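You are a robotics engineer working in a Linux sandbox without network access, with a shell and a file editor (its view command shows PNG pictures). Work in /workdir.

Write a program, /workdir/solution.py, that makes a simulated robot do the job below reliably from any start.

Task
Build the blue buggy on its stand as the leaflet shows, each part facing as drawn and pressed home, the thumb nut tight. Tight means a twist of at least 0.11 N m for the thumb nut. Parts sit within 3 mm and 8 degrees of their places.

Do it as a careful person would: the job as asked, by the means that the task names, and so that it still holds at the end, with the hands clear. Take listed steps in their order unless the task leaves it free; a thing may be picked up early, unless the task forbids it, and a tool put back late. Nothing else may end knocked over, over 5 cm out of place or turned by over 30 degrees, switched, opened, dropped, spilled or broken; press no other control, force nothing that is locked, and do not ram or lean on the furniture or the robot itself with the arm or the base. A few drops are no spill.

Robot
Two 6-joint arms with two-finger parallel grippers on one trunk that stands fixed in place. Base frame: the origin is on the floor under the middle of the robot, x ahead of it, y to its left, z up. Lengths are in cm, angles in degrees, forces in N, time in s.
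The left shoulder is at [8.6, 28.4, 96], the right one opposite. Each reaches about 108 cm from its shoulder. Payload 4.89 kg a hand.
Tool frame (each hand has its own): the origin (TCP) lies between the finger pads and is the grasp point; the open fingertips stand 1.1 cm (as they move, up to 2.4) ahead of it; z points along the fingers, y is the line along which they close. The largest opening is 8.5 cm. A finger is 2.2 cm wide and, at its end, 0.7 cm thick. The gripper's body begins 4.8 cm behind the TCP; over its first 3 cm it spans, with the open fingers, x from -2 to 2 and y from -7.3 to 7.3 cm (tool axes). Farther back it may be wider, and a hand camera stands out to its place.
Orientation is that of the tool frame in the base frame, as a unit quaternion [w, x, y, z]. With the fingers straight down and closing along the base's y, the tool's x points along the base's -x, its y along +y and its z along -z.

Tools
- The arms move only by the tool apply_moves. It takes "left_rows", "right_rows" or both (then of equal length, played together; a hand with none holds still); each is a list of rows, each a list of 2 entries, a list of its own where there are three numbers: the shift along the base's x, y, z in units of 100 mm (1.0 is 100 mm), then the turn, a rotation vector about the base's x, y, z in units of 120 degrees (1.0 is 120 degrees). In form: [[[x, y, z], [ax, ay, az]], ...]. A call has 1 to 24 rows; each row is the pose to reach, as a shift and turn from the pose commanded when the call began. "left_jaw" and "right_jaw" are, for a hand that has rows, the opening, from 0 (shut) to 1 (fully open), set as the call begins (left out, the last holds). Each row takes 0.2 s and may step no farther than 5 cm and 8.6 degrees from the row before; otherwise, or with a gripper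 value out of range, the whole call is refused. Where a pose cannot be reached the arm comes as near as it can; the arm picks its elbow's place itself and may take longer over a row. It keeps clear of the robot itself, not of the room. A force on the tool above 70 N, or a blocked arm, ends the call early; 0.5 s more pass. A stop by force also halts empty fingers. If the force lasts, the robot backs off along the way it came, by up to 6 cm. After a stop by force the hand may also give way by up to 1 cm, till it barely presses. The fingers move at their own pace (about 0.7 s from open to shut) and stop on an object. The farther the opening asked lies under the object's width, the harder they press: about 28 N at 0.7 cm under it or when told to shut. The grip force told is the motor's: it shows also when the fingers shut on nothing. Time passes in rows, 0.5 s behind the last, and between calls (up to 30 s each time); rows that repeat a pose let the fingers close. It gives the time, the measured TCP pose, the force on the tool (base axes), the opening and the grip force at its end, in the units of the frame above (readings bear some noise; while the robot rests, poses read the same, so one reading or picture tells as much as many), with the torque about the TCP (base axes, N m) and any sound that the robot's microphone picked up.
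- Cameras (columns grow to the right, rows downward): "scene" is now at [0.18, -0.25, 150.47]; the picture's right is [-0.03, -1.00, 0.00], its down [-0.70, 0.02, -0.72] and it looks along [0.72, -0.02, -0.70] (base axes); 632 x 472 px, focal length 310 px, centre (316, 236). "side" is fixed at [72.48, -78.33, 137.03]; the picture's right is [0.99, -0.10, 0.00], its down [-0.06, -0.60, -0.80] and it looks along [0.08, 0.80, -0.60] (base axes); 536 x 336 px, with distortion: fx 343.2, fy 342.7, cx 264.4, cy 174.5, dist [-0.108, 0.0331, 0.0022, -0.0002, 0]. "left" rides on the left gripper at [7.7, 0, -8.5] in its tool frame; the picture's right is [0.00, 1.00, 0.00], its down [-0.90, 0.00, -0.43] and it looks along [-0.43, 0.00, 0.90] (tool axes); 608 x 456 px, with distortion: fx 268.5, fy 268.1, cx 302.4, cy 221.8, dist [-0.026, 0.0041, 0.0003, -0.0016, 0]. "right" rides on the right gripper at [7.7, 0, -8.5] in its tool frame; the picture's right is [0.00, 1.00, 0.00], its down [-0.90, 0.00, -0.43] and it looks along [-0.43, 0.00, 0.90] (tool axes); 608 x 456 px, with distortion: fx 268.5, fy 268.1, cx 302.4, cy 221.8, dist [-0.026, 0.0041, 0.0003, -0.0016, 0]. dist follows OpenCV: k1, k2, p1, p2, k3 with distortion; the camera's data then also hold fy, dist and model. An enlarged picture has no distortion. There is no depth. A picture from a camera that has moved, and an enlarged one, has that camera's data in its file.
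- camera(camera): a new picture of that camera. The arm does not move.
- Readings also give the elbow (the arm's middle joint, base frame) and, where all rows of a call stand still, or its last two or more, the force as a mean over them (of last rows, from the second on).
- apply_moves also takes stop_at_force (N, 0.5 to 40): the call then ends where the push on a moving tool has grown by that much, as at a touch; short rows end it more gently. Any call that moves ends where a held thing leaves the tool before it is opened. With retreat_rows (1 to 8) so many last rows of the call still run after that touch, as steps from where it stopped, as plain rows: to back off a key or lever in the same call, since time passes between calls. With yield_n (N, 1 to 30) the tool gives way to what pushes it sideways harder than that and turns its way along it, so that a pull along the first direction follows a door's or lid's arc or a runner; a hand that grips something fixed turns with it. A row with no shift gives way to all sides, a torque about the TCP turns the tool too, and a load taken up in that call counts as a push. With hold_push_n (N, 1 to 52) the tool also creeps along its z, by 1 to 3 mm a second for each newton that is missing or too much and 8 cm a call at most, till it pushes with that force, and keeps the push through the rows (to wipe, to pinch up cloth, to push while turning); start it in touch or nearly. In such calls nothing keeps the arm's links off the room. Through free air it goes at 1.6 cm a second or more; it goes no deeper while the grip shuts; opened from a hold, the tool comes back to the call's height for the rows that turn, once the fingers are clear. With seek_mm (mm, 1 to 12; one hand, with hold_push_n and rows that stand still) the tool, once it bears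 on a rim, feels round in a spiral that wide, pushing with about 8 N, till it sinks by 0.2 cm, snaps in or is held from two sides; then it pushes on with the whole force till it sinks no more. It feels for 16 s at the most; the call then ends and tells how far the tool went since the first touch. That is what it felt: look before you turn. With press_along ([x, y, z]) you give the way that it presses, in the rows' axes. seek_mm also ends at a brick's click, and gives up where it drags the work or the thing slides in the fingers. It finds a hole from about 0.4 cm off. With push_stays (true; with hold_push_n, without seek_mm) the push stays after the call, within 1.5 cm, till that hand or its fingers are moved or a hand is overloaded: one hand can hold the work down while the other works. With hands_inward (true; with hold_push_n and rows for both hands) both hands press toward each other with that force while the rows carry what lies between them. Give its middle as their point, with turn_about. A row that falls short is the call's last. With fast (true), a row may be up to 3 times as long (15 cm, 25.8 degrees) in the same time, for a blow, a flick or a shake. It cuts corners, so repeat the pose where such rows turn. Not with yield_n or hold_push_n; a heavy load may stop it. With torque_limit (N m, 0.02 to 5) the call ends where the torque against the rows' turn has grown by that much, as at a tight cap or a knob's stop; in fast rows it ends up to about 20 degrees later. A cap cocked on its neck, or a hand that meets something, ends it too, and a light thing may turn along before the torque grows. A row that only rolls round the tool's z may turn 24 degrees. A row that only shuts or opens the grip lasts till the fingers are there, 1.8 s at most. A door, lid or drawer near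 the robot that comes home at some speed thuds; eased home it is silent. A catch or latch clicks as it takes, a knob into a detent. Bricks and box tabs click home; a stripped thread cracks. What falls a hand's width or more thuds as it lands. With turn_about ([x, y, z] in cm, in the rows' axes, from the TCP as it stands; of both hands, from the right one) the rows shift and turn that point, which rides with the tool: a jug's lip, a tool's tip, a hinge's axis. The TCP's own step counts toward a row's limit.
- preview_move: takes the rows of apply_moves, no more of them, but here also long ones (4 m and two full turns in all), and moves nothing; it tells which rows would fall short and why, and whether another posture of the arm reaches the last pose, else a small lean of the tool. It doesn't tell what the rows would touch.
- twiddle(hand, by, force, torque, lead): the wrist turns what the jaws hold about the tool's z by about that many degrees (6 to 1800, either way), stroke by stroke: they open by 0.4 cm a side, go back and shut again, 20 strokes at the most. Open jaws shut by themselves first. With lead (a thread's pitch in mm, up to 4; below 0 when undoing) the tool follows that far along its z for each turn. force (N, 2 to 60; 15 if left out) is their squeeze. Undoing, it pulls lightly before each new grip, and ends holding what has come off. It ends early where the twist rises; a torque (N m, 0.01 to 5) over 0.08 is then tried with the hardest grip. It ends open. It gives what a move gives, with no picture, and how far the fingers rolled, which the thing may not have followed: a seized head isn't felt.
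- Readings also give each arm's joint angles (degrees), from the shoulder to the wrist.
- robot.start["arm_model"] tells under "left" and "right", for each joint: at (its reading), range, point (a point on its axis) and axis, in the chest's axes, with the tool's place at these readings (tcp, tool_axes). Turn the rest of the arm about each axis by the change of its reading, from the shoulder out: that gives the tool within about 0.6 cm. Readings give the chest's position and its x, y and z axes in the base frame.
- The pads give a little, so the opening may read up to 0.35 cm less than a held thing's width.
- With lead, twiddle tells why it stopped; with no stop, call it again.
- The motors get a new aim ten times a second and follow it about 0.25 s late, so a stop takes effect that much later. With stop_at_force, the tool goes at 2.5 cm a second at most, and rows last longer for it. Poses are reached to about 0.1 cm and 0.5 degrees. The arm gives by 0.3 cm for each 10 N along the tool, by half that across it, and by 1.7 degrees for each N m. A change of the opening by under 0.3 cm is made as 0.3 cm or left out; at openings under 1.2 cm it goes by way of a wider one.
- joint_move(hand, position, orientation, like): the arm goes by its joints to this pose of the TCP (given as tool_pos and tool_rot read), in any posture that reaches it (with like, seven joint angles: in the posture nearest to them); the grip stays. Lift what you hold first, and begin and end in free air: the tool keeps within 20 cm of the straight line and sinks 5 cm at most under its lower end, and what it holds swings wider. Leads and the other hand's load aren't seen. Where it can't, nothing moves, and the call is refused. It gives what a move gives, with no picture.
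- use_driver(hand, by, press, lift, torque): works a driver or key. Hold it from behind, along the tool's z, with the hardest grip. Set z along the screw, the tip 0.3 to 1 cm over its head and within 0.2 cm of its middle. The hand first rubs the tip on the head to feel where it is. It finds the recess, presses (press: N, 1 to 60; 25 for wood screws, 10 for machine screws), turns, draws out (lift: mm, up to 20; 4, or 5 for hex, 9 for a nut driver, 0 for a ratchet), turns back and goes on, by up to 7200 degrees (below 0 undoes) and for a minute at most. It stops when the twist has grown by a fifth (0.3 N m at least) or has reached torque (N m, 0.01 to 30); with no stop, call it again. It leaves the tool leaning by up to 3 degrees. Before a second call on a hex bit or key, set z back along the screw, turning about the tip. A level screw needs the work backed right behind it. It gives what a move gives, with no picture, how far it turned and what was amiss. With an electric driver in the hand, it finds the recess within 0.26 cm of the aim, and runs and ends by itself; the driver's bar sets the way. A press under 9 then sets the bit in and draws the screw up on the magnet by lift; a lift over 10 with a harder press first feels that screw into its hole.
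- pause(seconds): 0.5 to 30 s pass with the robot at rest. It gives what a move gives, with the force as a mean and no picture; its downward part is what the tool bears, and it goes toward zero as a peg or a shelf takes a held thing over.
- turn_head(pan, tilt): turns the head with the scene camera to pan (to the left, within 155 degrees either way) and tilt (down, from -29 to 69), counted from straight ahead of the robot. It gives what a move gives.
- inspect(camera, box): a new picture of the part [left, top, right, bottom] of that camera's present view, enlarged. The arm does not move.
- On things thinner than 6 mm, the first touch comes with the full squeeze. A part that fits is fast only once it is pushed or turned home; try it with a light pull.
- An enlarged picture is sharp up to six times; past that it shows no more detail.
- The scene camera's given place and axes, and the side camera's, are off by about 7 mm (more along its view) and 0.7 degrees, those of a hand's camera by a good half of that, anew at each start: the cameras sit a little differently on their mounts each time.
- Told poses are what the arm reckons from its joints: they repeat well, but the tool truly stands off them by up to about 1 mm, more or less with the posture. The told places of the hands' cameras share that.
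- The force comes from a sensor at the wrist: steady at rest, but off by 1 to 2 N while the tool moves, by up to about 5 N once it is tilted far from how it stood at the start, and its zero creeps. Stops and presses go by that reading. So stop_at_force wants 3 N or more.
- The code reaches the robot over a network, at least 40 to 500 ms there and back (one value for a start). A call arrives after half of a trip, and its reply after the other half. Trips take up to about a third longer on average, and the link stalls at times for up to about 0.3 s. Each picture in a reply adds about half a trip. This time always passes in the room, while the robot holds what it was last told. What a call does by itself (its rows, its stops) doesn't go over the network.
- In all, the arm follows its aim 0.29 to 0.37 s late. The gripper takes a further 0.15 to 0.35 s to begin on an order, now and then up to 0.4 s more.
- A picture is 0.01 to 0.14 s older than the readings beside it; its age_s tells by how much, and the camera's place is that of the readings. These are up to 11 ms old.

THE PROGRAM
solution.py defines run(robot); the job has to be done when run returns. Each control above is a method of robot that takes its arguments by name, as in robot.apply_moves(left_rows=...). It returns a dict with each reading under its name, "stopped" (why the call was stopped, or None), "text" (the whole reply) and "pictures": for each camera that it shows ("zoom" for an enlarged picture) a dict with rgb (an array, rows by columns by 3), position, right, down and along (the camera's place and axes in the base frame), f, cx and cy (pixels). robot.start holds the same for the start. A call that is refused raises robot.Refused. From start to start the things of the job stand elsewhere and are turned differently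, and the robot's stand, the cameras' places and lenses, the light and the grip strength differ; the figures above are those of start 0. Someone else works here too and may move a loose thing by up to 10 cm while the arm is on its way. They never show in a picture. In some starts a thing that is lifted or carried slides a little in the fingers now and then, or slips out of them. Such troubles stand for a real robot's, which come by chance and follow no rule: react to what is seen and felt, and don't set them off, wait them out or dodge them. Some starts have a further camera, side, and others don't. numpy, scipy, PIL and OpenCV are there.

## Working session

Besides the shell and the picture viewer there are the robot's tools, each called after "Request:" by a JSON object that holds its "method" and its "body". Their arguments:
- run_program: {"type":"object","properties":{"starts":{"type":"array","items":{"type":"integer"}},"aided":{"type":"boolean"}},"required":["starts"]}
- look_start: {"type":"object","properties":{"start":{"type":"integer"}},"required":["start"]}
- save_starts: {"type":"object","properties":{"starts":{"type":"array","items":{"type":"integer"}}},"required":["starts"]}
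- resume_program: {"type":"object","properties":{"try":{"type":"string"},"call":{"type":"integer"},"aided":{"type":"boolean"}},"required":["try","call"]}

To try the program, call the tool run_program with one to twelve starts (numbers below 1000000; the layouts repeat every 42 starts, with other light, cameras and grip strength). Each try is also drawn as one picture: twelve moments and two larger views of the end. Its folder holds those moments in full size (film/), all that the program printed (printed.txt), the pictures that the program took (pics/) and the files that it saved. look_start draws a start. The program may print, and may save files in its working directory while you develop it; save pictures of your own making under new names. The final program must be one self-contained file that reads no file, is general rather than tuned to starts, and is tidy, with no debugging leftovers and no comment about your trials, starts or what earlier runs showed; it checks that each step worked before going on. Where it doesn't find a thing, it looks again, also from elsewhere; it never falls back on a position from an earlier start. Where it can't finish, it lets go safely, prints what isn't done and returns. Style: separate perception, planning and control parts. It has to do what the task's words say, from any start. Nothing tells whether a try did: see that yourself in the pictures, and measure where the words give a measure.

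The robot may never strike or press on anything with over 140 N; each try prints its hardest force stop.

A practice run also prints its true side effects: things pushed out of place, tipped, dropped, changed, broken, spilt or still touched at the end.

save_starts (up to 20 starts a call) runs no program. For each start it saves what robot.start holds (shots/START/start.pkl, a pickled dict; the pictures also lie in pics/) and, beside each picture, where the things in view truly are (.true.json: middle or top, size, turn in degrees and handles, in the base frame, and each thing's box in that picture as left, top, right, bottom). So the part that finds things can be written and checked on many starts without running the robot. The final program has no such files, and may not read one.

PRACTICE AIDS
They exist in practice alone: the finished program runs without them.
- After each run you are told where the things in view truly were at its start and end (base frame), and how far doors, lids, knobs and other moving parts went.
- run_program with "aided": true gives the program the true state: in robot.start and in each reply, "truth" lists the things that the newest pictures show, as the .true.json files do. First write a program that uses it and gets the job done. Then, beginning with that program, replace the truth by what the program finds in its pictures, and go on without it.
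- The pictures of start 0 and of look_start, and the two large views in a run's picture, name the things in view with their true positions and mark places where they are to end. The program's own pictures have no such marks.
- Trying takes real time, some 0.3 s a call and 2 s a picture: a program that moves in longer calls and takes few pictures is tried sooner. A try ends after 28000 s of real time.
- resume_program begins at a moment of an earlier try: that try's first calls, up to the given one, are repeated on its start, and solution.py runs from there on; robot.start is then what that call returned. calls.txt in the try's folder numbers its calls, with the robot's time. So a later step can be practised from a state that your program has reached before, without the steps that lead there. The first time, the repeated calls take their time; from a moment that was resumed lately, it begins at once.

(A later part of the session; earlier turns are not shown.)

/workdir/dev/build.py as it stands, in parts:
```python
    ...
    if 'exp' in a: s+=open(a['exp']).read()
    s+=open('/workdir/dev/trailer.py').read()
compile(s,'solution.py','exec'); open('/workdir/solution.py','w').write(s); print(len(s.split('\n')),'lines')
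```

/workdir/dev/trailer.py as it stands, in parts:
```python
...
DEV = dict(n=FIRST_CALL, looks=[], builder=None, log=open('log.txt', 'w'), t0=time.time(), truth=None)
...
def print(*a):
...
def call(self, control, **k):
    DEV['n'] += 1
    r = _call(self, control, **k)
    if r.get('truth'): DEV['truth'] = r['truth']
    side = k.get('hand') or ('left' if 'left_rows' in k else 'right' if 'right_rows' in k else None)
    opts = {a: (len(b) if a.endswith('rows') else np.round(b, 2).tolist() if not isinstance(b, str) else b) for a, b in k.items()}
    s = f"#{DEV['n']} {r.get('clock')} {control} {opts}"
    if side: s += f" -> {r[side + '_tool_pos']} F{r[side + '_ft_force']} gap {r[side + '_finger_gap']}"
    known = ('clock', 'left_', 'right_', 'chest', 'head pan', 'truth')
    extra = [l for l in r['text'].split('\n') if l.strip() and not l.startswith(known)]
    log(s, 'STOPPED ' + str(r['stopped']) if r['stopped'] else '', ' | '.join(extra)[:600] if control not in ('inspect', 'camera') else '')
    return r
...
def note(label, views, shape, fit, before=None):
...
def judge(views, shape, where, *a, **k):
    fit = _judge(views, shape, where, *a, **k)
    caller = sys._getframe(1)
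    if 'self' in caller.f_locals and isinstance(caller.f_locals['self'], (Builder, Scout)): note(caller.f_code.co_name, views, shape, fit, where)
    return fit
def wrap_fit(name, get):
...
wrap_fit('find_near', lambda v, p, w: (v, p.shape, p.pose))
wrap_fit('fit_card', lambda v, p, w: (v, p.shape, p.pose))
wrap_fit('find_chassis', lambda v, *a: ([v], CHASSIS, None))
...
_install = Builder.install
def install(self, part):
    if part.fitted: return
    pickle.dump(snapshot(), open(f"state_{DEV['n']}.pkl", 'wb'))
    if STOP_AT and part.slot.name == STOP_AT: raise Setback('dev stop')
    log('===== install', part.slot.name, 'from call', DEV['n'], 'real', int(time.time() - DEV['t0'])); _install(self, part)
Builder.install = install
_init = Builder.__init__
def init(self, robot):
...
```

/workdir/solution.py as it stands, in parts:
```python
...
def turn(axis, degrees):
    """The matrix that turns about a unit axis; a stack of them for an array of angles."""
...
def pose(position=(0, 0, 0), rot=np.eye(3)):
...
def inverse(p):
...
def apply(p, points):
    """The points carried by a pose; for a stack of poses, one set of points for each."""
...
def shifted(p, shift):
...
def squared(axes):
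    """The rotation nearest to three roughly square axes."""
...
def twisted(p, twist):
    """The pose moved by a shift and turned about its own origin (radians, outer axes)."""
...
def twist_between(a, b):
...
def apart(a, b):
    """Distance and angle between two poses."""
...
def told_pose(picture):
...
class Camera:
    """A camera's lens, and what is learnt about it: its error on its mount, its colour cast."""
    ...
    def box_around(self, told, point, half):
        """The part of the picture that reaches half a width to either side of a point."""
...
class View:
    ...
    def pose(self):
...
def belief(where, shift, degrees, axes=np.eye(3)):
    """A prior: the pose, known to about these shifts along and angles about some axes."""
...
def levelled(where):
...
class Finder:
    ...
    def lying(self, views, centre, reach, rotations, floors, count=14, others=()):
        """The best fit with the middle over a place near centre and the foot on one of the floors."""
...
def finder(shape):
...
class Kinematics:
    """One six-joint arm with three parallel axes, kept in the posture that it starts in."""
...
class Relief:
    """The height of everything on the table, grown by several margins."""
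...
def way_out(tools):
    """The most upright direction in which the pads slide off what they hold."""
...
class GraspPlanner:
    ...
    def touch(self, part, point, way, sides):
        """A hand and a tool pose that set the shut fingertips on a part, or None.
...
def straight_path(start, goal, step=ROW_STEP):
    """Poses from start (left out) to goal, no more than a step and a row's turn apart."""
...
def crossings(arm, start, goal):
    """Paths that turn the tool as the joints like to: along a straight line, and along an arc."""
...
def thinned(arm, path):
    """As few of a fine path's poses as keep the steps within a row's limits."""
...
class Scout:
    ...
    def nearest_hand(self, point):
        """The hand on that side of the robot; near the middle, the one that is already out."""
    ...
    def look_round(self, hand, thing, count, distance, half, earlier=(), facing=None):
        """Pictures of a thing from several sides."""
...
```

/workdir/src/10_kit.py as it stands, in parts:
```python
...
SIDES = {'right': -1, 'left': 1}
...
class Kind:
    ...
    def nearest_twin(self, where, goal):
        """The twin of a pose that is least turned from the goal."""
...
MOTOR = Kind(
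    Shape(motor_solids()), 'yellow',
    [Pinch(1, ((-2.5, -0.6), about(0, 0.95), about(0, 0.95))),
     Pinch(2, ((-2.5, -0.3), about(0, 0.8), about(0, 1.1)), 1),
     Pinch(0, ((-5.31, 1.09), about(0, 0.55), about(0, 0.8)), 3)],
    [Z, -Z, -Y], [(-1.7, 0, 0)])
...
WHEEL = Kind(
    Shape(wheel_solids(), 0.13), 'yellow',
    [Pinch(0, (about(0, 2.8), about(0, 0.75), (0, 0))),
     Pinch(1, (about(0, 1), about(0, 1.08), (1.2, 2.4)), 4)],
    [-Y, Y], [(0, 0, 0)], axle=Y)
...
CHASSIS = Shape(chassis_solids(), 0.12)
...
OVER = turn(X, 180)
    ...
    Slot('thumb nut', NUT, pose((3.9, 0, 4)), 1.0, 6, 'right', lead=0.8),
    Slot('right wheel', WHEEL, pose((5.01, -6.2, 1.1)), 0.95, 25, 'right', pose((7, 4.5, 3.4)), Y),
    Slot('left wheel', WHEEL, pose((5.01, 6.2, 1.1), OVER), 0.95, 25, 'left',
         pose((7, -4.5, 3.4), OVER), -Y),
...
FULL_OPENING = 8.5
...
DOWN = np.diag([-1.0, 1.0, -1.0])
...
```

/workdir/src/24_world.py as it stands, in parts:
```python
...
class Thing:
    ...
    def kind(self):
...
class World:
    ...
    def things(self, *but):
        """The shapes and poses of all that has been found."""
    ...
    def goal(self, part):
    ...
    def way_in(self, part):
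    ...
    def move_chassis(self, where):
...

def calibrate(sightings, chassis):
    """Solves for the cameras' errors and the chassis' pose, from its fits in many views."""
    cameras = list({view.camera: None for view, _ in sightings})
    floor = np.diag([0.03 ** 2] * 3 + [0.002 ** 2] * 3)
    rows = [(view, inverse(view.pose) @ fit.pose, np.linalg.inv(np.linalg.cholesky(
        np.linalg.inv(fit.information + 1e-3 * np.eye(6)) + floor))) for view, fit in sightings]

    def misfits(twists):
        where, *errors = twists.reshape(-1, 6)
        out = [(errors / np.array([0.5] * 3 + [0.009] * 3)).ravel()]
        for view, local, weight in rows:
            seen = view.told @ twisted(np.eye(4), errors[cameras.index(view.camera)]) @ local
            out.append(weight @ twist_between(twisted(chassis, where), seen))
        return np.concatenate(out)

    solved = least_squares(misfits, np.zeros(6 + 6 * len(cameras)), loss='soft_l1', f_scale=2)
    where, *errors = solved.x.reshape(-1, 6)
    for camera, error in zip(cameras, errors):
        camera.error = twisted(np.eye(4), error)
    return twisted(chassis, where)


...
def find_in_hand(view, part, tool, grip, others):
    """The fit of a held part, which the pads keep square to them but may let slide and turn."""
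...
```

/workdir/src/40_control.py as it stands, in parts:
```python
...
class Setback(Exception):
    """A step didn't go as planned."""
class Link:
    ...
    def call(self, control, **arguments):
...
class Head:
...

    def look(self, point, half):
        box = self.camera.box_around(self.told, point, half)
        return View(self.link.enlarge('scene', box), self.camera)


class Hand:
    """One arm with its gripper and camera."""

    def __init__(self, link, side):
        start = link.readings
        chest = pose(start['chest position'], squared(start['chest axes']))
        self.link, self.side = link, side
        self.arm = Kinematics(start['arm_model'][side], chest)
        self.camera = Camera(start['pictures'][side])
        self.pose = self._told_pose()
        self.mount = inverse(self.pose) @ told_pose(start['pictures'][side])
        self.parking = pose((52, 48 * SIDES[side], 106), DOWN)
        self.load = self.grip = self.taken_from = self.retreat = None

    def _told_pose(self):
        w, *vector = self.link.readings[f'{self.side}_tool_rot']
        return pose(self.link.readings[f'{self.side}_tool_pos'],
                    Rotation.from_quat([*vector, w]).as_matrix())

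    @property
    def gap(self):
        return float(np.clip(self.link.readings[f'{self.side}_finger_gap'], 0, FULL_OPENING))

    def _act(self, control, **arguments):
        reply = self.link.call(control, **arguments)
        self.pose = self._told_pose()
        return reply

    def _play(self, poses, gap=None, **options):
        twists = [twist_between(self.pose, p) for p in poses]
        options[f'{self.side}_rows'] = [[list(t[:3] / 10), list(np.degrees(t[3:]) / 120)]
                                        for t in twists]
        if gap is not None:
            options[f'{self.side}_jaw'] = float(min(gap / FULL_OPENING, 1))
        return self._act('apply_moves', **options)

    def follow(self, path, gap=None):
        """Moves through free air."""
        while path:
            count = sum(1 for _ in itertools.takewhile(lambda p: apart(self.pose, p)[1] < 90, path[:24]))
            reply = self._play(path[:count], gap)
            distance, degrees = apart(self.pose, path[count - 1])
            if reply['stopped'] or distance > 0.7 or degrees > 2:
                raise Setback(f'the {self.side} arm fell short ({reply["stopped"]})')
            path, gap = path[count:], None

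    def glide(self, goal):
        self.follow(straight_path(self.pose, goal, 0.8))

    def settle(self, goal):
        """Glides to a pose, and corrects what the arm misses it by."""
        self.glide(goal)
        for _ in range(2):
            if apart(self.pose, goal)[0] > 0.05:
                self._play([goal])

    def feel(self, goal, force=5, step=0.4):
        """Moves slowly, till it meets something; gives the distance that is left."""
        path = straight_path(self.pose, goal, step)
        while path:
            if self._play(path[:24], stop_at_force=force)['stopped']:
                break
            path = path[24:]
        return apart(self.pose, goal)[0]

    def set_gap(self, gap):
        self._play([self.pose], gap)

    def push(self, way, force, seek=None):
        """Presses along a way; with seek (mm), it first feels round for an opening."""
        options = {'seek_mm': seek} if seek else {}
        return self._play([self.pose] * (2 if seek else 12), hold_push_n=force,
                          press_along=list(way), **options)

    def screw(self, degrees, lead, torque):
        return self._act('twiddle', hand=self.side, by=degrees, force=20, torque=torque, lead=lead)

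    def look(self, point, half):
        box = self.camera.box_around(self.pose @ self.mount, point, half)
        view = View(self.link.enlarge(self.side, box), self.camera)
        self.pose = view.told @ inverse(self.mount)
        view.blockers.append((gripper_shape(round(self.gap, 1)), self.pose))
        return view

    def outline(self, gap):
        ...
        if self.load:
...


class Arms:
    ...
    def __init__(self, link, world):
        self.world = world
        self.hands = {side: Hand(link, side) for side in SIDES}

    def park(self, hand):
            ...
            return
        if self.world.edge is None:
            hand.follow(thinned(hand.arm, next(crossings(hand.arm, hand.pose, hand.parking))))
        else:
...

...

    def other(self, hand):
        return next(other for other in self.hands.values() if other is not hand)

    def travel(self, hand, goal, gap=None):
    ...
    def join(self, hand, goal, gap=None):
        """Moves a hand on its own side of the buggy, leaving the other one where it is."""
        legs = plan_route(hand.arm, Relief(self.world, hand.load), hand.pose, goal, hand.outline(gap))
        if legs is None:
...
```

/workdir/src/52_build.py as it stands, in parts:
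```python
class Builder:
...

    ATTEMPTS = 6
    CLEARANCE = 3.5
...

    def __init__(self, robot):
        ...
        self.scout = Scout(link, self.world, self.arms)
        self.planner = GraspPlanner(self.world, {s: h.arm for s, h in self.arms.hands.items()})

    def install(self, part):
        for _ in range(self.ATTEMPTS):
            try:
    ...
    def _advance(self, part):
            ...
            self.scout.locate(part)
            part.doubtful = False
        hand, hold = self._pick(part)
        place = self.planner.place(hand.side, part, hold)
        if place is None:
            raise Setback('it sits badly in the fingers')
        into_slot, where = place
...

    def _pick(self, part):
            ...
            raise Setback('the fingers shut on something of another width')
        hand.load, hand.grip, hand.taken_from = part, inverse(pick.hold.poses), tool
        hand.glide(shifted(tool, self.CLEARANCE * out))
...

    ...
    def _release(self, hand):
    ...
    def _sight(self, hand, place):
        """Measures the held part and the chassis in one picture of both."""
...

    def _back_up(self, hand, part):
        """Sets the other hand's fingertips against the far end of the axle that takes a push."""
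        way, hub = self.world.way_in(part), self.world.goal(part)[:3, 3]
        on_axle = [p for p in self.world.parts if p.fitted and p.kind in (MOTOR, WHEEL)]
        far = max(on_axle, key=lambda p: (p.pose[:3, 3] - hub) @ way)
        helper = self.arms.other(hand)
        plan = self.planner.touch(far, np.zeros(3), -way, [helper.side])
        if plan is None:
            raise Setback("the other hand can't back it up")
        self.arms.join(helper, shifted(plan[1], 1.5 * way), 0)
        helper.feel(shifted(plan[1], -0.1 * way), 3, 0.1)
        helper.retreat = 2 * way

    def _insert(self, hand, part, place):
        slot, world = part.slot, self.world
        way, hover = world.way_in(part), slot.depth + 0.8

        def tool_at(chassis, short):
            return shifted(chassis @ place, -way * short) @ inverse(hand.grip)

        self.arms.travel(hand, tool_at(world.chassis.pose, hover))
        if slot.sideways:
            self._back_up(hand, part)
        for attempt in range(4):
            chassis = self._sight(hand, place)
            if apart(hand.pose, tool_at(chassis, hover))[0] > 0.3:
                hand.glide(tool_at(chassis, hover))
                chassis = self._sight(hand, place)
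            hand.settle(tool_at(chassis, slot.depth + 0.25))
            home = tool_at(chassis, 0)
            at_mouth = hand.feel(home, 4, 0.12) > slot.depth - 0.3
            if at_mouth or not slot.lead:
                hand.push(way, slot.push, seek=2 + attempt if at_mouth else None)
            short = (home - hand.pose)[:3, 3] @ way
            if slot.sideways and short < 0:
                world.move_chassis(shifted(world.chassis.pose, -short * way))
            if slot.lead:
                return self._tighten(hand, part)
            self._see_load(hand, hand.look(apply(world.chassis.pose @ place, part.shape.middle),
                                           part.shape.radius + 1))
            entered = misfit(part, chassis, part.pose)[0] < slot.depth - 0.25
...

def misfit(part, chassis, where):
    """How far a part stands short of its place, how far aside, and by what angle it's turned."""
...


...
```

```bash
cd /workdir && cp -r src dev/src_013 && python3 - <<'EOF'
import re
p='src/40_control.py'; s=open(p).read()
a=s.index('class Hand:'); b=s.index('    def look(self, point, half):\n        box = self.camera.box_around(self.pose @ self.mount')
s=s[:a]+'''class Hand:
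    """One arm with its gripper and camera.

    Its pose is where the tool is measured to be; its aim is where it was last told to be.
    """

    GIVE = 0.045

    def __init__(self, link, side):
        start = link.readings
        chest = pose(start['chest position'], squared(start['chest axes']))
        self.link, self.side = link, side
        self.arm = Kinematics(start['arm_model'][side], chest)
        self.camera = Camera(start['pictures'][side])
        self.pose = self.aim = self._told_pose()
        self.mount = inverse(self.pose) @ told_pose(start['pictures'][side])
        self.parking = pose((52, 48 * SIDES[side], 106), DOWN)
        self.load = self.grip = None

    def _told_pose(self):
        w, *vector = self.link.readings[f'{self.side}_tool_rot']
        return pose(self.link.readings[f'{self.side}_tool_pos'],
                    Rotation.from_quat([*vector, w]).as_matrix())

    @property
    def gap(self):
        return float(np.clip(self.link.readings[f'{self.side}_finger_gap'], 0, FULL_OPENING))

    @property
    def force(self):
        return np.array(self.link.readings[f'{self.side}_ft_force'])

    def rows(self, poses):
        twists = [twist_between(self.aim, p) for p in poses]
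        return {f'{self.side}_rows': [[list(t[:3] / 10), list(np.degrees(t[3:]) / 120)]
                                      for t in twists]}

    def arrive(self, aim=None):
        """Takes in the readings after a move; one that was stopped leaves the aim at the tool."""
        self.pose = self._told_pose()
        self.aim = self.pose if aim is None else aim

    def _play(self, poses, gap=None, **options):
        if gap is not None:
            options[f'{self.side}_jaw'] = float(min(gap / FULL_OPENING, 1))
        reply = self.link.call('apply_moves', **self.rows(poses), **options)
        self.arrive(None if reply['stopped'] else poses[-1])
        return reply

    def follow(self, path, gap=None):
        """Moves through free air."""
        while path:
            near = list(itertools.takewhile(lambda p: apart(self.aim, p)[1] < 90, path[:24]))
            reply = self._play(near, gap)
            distance, degrees = apart(self.pose, near[-1])
            if reply['stopped'] or distance > 0.8 or degrees > 2:
                raise Setback(f'the {self.side} arm fell short ({reply["stopped"]})')
            miss = twist_between(self.aim, self.pose)
            self.aim = twisted(self.aim, miss * (0.8 if distance > 0.2 else 0.3))
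            path, gap = path[len(near):], None

    def glide(self, goal):
        self.follow(straight_path(self.aim, goal, 0.8))

    def feel(self, goal, force=5, step=0.4):
        """Moves slowly, till it meets something; gives the distance that is left."""
        path = straight_path(self.aim, goal, step)
        while path:
            if self._play(path[:24], stop_at_force=force)['stopped']:
                break
            path = path[24:]
        return apart(self.pose, goal)[0]

    def set_gap(self, gap):
        self._play([self.aim], gap)

    def seek(self, way, width):
        """Feels round for an opening, in a spiral some mm wide, with a light push."""
        before = self.force
        reply = self._play([self.aim] * 2, hold_push_n=8, press_along=list(way), seek_mm=width)
        if not reply['stopped']:
            self.aim = shifted(self.pose, self.GIVE * (before - self.force))

    def screw(self, degrees, lead, torque):
        reply = self.link.call('twiddle', hand=self.side, by=degrees, force=20, torque=torque,
                               lead=lead)
        self.arrive()
        return reply

'''+s[b:]
s=s.replace('''    def other(self, hand):''','''    def press(self, pushes, force):
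        """Drives hands on, each along a way and by some play, till the force is reached; eases off.

        Gives the sound that it made.
        """
        rows, ends = {}, {}
        for hand, way, play in pushes:
            ends[hand] = shifted(hand.pose, way * (play + 0.3 + 1.3 * hand.GIVE * force))
            rows.update(hand.rows([shifted(hand.pose, share * (ends[hand] - hand.pose)[:3, 3])
                                   for share in np.linspace(0, 1, 24)]))
        reply = self.link.call('apply_moves', stop_at_force=force, **rows)
        rows = {}
        for hand, end in ends.items():
            hand.arrive(None if reply['stopped'] else end)
            rows.update(hand.rows([hand.pose]))
        if not reply['stopped']:
            self.link.call('apply_moves', **rows)
            for hand in ends:
                hand.arrive(hand.pose)
        return reply.get('heard') or ''

    def other(self, hand):''')
s=s.replace('''        self.world = world
        self.hands =''','''        self.link, self.world = link, world
        self.hands =''')
s=s.replace("hand.follow(thinned(hand.arm, next(crossings(hand.arm, hand.pose, hand.parking))))","hand.follow(thinned(hand.arm, next(crossings(hand.arm, hand.aim, hand.parking))))")
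s=s.replace("Relief(self.world, hand.load), hand.pose, goal","Relief(self.world, hand.load), hand.aim, goal")
open(p,'w').write(s)

p='src/10_kit.py'; s=open(p).read()
s=s.replace("pose((5.01, -6.2, 1.1))","pose((5.01, -6.27, 1.1))").replace("pose((5.01, 6.2, 1.1), OVER)","pose((5.01, 6.27, 1.1), OVER)")
open(p,'w').write(s)

p='src/24_world.py'; s=open(p).read()
s=s.replace('''def calibrate(sightings, chassis):''','''def track_chassis(views, world):
    """The fit of the chassis, with the parts on it, near where it's believed to be."""
    believed = world.chassis.pose

    def fit(where):
        change = where @ inverse(believed)
        others = [(part.shape, change @ part.pose if part.fitted else part.pose)
                  for part in world.parts if part.pose is not None]
        return judge(views, CHASSIS, where, 0.3, belief(where, 0.5, 2), others, 1200)

    best = fit(believed)
    if best.edges < 0.6:
        rotations = turn(Z, np.arange(-8, 9, 2)) @ believed[:3, :3]
        found = finder(CHASSIS).lying(views, world.chassis.middle, 2.5, rotations,
                                      believed[2, 3] + np.array([-0.3, 0.1]), 4,
                                      world.things(world.chassis, world.stand))
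        best = max(best, fit(best.pose), fit(found.pose), key=lambda f: f.edges)
    return best


def calibrate(sightings, chassis):''')
open(p,'w').write(s)

p='src/52_build.py'; s=open(p).read()
a=s.index('    def _back_up(self'); b=s.index('def misfit(')
s=s[:a]+'''    def _back_up(self, hand, part):
        """Sets the other hand's fingertips against the far end of the axle that takes a push."""
        way, hub = self.world.way_in(part), self.world.goal(part)[:3, 3]
        on_axle = [p for p in self.world.parts if p.fitted and p.kind in (MOTOR, WHEEL)]
        far = max(on_axle, key=lambda p: (p.pose[:3, 3] - hub) @ way)
        helper = self.arms.other(hand)
        plan = self.planner.touch(far, np.zeros(3), -way, [helper.side])
        if plan is None:
            raise Setback("the other hand can't back it up")
        self.arms.join(helper, shifted(plan[1], 1.5 * way), 0)
        self.backing = helper, way
        helper.feel(shifted(plan[1], -0.1 * way), 3, 0.1)

    def _withdraw(self):
        """Takes a backing hand off the buggy."""
        if self.backing:
            (helper, way), self.backing = self.backing, None
            helper.glide(shifted(helper.pose, 2 * way))
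            self.arms.park(helper)

    def _push(self, hand, way, play, force):
        pushes = [(hand, way, play)] + [(self.backing[0], -way, 0)] if self.backing else [(hand, way, play)]
        return self.arms.press(pushes, force)

    def _insert(self, hand, part, place):
        slot, world = part.slot, self.world
        way, hover = world.way_in(part), slot.depth + 0.8

        def tool_at(chassis, short):
            return shifted(chassis @ place, -way * short) @ inverse(hand.grip)

        self.arms.travel(hand, tool_at(world.chassis.pose, hover))
        if slot.sideways:
            self._back_up(hand, part)
        for attempt in range(4):
            chassis = self._sight(hand, place)
            if apart(hand.pose, tool_at(chassis, hover))[0] > 0.3:
                hand.glide(tool_at(chassis, hover))
                chassis = self._sight(hand, place)
            hand.glide(tool_at(chassis, slot.depth + 0.3))
            home = tool_at(chassis, 0)
            left = hand.feel(home, 4, 0.12)
            print(slot.name, 'left', left)
            if left > slot.depth - 0.2:
                hand.seek(way, 2 + attempt)
                print(slot.name, 'left after seek', (home - hand.pose)[:3, 3] @ way)
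            if slot.lead:
                return self._tighten(hand, part)
            for force in (10, 17, 25, 35):
                heard = self._push(hand, way, max((home - hand.pose)[:3, 3] @ way, 0), force)
                print(slot.name, 'force', force, heard, 'left', (home - hand.pose)[:3, 3] @ way)
                if heard or force >= slot.push:
                    break
            view = hand.look(apply(world.chassis.pose @ place, part.shape.middle), part.shape.radius + 2)
            fit = find_in_hand(view, part, hand.pose, hand.grip, world.things(part))
            if fit.good:
                hand.grip = inverse(hand.pose) @ fit.pose
            if heard or misfit(part, chassis, hand.pose @ hand.grip)[0] < slot.depth - 0.2:
                return self._release(hand)
            hand.glide(shifted(hand.pose, -0.8 * way))
        self.planner.failures.append(hand.pose)
        raise Setback("it doesn't go in")

    def _tighten(self, hand, part):
        hand.load = None
        for _ in range(6):
            reply = hand.screw(1800, part.slot.lead, self.NUT_TORQUE)
            if reply['stopped']:
                break
        part.pose = self.world.goal(part)
        hand.glide(shifted(hand.pose, self.CLEARANCE * Z))

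    def _check(self, hand, part):
        world = self.world
        for attempt in range(3):
            self._withdraw()
            views = self.scout.look_round(hand, part, 2, 23, part.shape.radius + 3.5)
            chassis = track_chassis(views, world)
            if chassis.edges < 0.45:
                world.chassis.doubtful = True
                raise Setback("the chassis isn't where it was")
            if apart(chassis.pose, world.chassis.pose)[0] > 0.15:
                world.move_chassis(levelled(shifted(chassis.pose, Z * (world.chassis.pose - chassis.pose)[2, 3])))
            starts = (part.pose, part.kind.nearest_twin(chassis.pose @ part.slot.place, part.pose))
            fit = max((judge(views, part.shape, start, 0.3, belief(start, 0.5, 10), world.things(part))
                       for start in starts), key=lambda f: f.score)
            part.pose = fit.pose
            short, aside, degrees = misfit(part, chassis.pose, fit.pose)
            print(part.slot.name, 'check', short, aside, degrees, fit.edges, fit.paint)
            if not fit.good or aside > 0.3 or short > part.slot.depth:
                raise Setback("it isn't in its place")
            if short < 0.3 and degrees < 5:
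                part.fitted = True
                return
            self._press(part)
        raise Setback("it doesn't go home")

    def _press(self, part):
        way = self.world.way_in(part)
        sides = [part.slot.side] if part.slot.sideways else list(SIDES)
        for point in part.kind.press_points:
            plan = self.planner.touch(part, np.array(point), way, sides)
            if plan is not None:
                hand, tool = self.arms.hands[plan[0]], plan[1]
                self.arms.travel(hand, shifted(tool, -1.2 * way), 0)
                if part.slot.sideways:
                    self._back_up(hand, part)
                hand.feel(shifted(tool, 0.2 * way), 4, 0.15)
                print('pressed', self._push(hand, way, 0.3, 35))
                hand.glide(shifted(tool, -1.2 * way))

    def let_go(self):
        """Empties the hands, laying down what they hold, and lifts them clear."""
        self._withdraw()
        for hand in self.arms.hands.values():
            if hand.load and hand.gap > 0.5:
                self.arms.travel(hand, shifted(self.taken_from, self.CLEARANCE * way_out(self.taken_from)))
                hand.feel(self.taken_from, 3)
                self._release(hand)
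            hand.load = None


'''+s[b:]
s=s.replace("hand.load, hand.grip, hand.taken_from = part","hand.load, hand.grip, self.taken_from = part")
s=s.replace("""self.arms.hands.items()})

""","""self.arms.hands.items()})
        self.taken_from = self.backing = None

""",1)
s=s.replace("""            part.doubtful = False
        hand, hold""","""            part.doubtful = False
            short, aside, degrees = misfit(part, self.world.chassis.pose, part.pose)
            if short < part.slot.depth and aside < 0.6 and degrees < 20:
                return self._check(self.scout.nearest_hand(part.middle), part)
        hand, hold""")
s=s.replace("ATTEMPTS = 6","ATTEMPTS = 8")
open(p,'w').write(s)

p='dev/trailer.py'; s=open(p).read()
s=s.replace("wrap_fit('fit_card'","wrap_fit('track_chassis', lambda v, w: (v, CHASSIS, w.chassis.pose))\nwrap_fit('fit_card'")
s=s.replace("""if 'self' in caller.f_locals and isinstance(caller.f_locals['self'], (Builder, Scout)): note(""","""if caller.f_code.co_name == '<genexpr>' and 'part' in caller.f_locals: note('_check', views, shape, fit, where)
    if 'self' in caller.f_locals and isinstance(caller.f_locals['self'], (Builder, Scout)): note(""")
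s=s.replace("""    side = k.get('hand') or ('left' if 'left_rows' in k else 'right' if 'right_rows' in k else None)
""","""    sides = [k['hand']] if 'hand' in k else [x for x in SIDES if x + '_rows' in k]
""").replace("""    if side: s +=""","""    for side in sides: s +=""")
s=s.replace("""known = ('clock', 'left_', 'right_', 'chest', 'head pan', 'truth')""","""known = ('clock', 'left_', 'right_', 'chest', 'head pan', 'truth', 'stopped', 'right joints', 'left joints')""")
s=s.replace("""int(time.time() - DEV['t0'])); _install(self, part)""","""int(time.time() - DEV['t0']))
    try: _install(self, part)
    except Setback as e: print('GAVE UP', e)""")
open(p,'w').write(s)
EOF
cat dev/lg.sh; python3 dev/build.py state=runs/012_start4/state_205.pkl; python3 -m pyflakes solution.py 2>&1 | head
```

```text
#!/bin/bash
# lg.sh run from to : compact log between two call numbers
awk -v a=$2 -v b=$3 '/^#/{n=substr($1,2)+0} n>=a&&n<=b' /workdir/runs/$1*/log.txt | sed -E "s/(left|right) joints allow a turn about the tool's z of: \[[^]]*\]( \| )?//; s/apply_moves //; s/'//g; s/_rows//; s/STOPPED (.{0,110}).*\| /STOP /; s/the force on the tool changed by as much as was asked.*/force/" | cut -c1-${4:-330}
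2495 lines
python3.13: No module named pyflakes
```

Request:
{"method": "resume_program", "body": {"try": "012_start4", "call": 205}}

```text
start 4: the program ran to its end; ended at 1922 s after 719 calls; force stops 0; side effects: none; picture: runs/015_start4/film.png
truly, at the start (base frame, cm): gear motor middle [85.2, 20.5, 75.7], turned 173.0 degrees; gear motor middle [85.9, -30.9, 75.7], turned 3.0 degrees; motor clamp middle [70.1, 18.4, 75.8], turned -91.0 degrees; buggy wheel middle [85.2, 10.1, 77.4], turned 4.0 degrees; head lamp middle [89.4, 24.4, 75.3], turned 170.0 degrees; buggy wheel middle [86.0, -20.5, 77.4], turned 4.0 degrees; head lamp middle [75.1, -13.5, 74.7], turned 14.0 degrees; thumb nut middle [66.4, -20.4, 75.0], turned 23.0 degrees; orange battery pack middle [78.5, -20.2, 76.0], turned -90.0 degrees; kit controller middle [77.5, 19.8, 76.2], turned -91.0 degrees; driver shield middle [79.2, -40.0, 75.1], turned 167.0 degrees; distance sensor middle [76.9, 10.3, 76.6], turned -91.0 degrees; plug-in receiver middle [65.9, -35.0, 74.7], turned 130.0 degrees; chassis parts card middle [78.2, 14.7, 75.1], turned -91.0 degrees; power parts card middle [79.0, -25.0, 74.8], turned -90.0 degrees; buggy chassis middle [78.3, -5.0, 79.8], turned -90.0 degrees
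truly, at the end (base frame, cm): gear motor middle [81.2, -0.6, 79.8], turned 99.0 degrees; gear motor middle [81.1, -9.4, 79.8], turned 80.0 degrees; motor clamp middle [82.2, -5.0, 81.3], turned -90.0 degrees; buggy wheel middle [83.3, 1.2, 79.8], turned 89.0 degrees; head lamp middle [90.1, 24.3, 75.1], turned -2.0 degrees; buggy wheel middle [83.2, -11.3, 79.8], turned 130.0 degrees; head lamp middle [75.5, -13.6, 74.7], turned 13.0 degrees; thumb nut middle [82.1, -5.0, 82.5], turned 43.0 degrees; orange battery pack middle [86.5, -5.1, 80.1], turned -92.0 degrees; kit controller middle [74.5, -4.9, 80.0], turned -91.0 degrees; driver shield middle [74.5, -5.0, 81.0], turned -91.0 degrees; distance sensor middle [69.3, -4.9, 80.4], turned -91.0 degrees; plug-in receiver middle [64.7, -10.0, 74.7], turned 120.0 degrees
[223] right wheel left 0.04
[224] right wheel force 10  left -0.02
[225] right wheel force 17  left -0.02
[226] right wheel force 25 snap left -0.15
[238] right wheel check -0.10 0.10 0.60 0.58 0.64
[257] left wheel left 0.20
[258] left wheel force 10  left 0.10
[259] left wheel force 17 snap left 0.04
[271] left wheel check -0.05 0.03 0.76 0.65 0.62
[285] controller left 0.06
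[286] controller force 10  left 0.06
[287] controller force 17  left 0.06
[288] controller force 25 snap left -0.06
[297] controller check 0.01 0.00 0.26 0.70 0.61
[313] driver shield left 0.54
[314] driver shield left after seek 0.42
[315] driver shield force 10  left 0.39
[316] driver shield force 17 snap left -0.04
[324] driver shield check -0.02 0.03 1.03 0.62 0.66
[339] battery pack left 1.07
[340] battery pack left after seek 0.22
[341] battery pack force 10 snap left 0.01
[350] battery pack check 0.04 0.00 1.22 0.68 0.84
[360] receiver: it doesn't show in the fingers
[385] receiver: it doesn't show in the fingers
[409] receiver: it doesn't show in the fingers
[434] receiver: it doesn't show in the fingers
[459] receiver: it doesn't show in the fingers
[484] receiver: it doesn't show in the fingers
[542] GAVE UP the receiver couldn't be put on
[556] distance sensor left 0.56
[557] distance sensor left after seek 0.21
[558] distance sensor force 10 snap left 0.01
[566] distance sensor check -0.01 0.02 0.40 0.80 0.74
[576] right lamp: it doesn't show in the fingers
[605] right lamp: it doesn't show in the fingers
[638] right lamp: it doesn't show in the fingers
[670] right lamp: it doesn't show in the fingers
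[694] right lamp: it doesn't show in the fingers
[723] right lamp: it doesn't show in the fingers
[748] right lamp: it doesn't show in the fingers
[769] right lamp: it doesn't show in the fingers
[775] GAVE UP the right lamp couldn't be put on
[784] left lamp: it sits badly in the fingers
[800] left lamp: it doesn't show in the fingers
[815] left lamp: it doesn't show in the fingers
[831] left lamp: it doesn't show in the fingers
[847] left lamp: it doesn't show in the fingers
[868] left lamp: it doesn't show in the fingers
[897] left lamp: it doesn't show in the fingers
[919] left lamp: it doesn't show in the fingers
[923] GAVE UP the left lamp couldn't be put on
calls 924 pictures 152 real 1770
```

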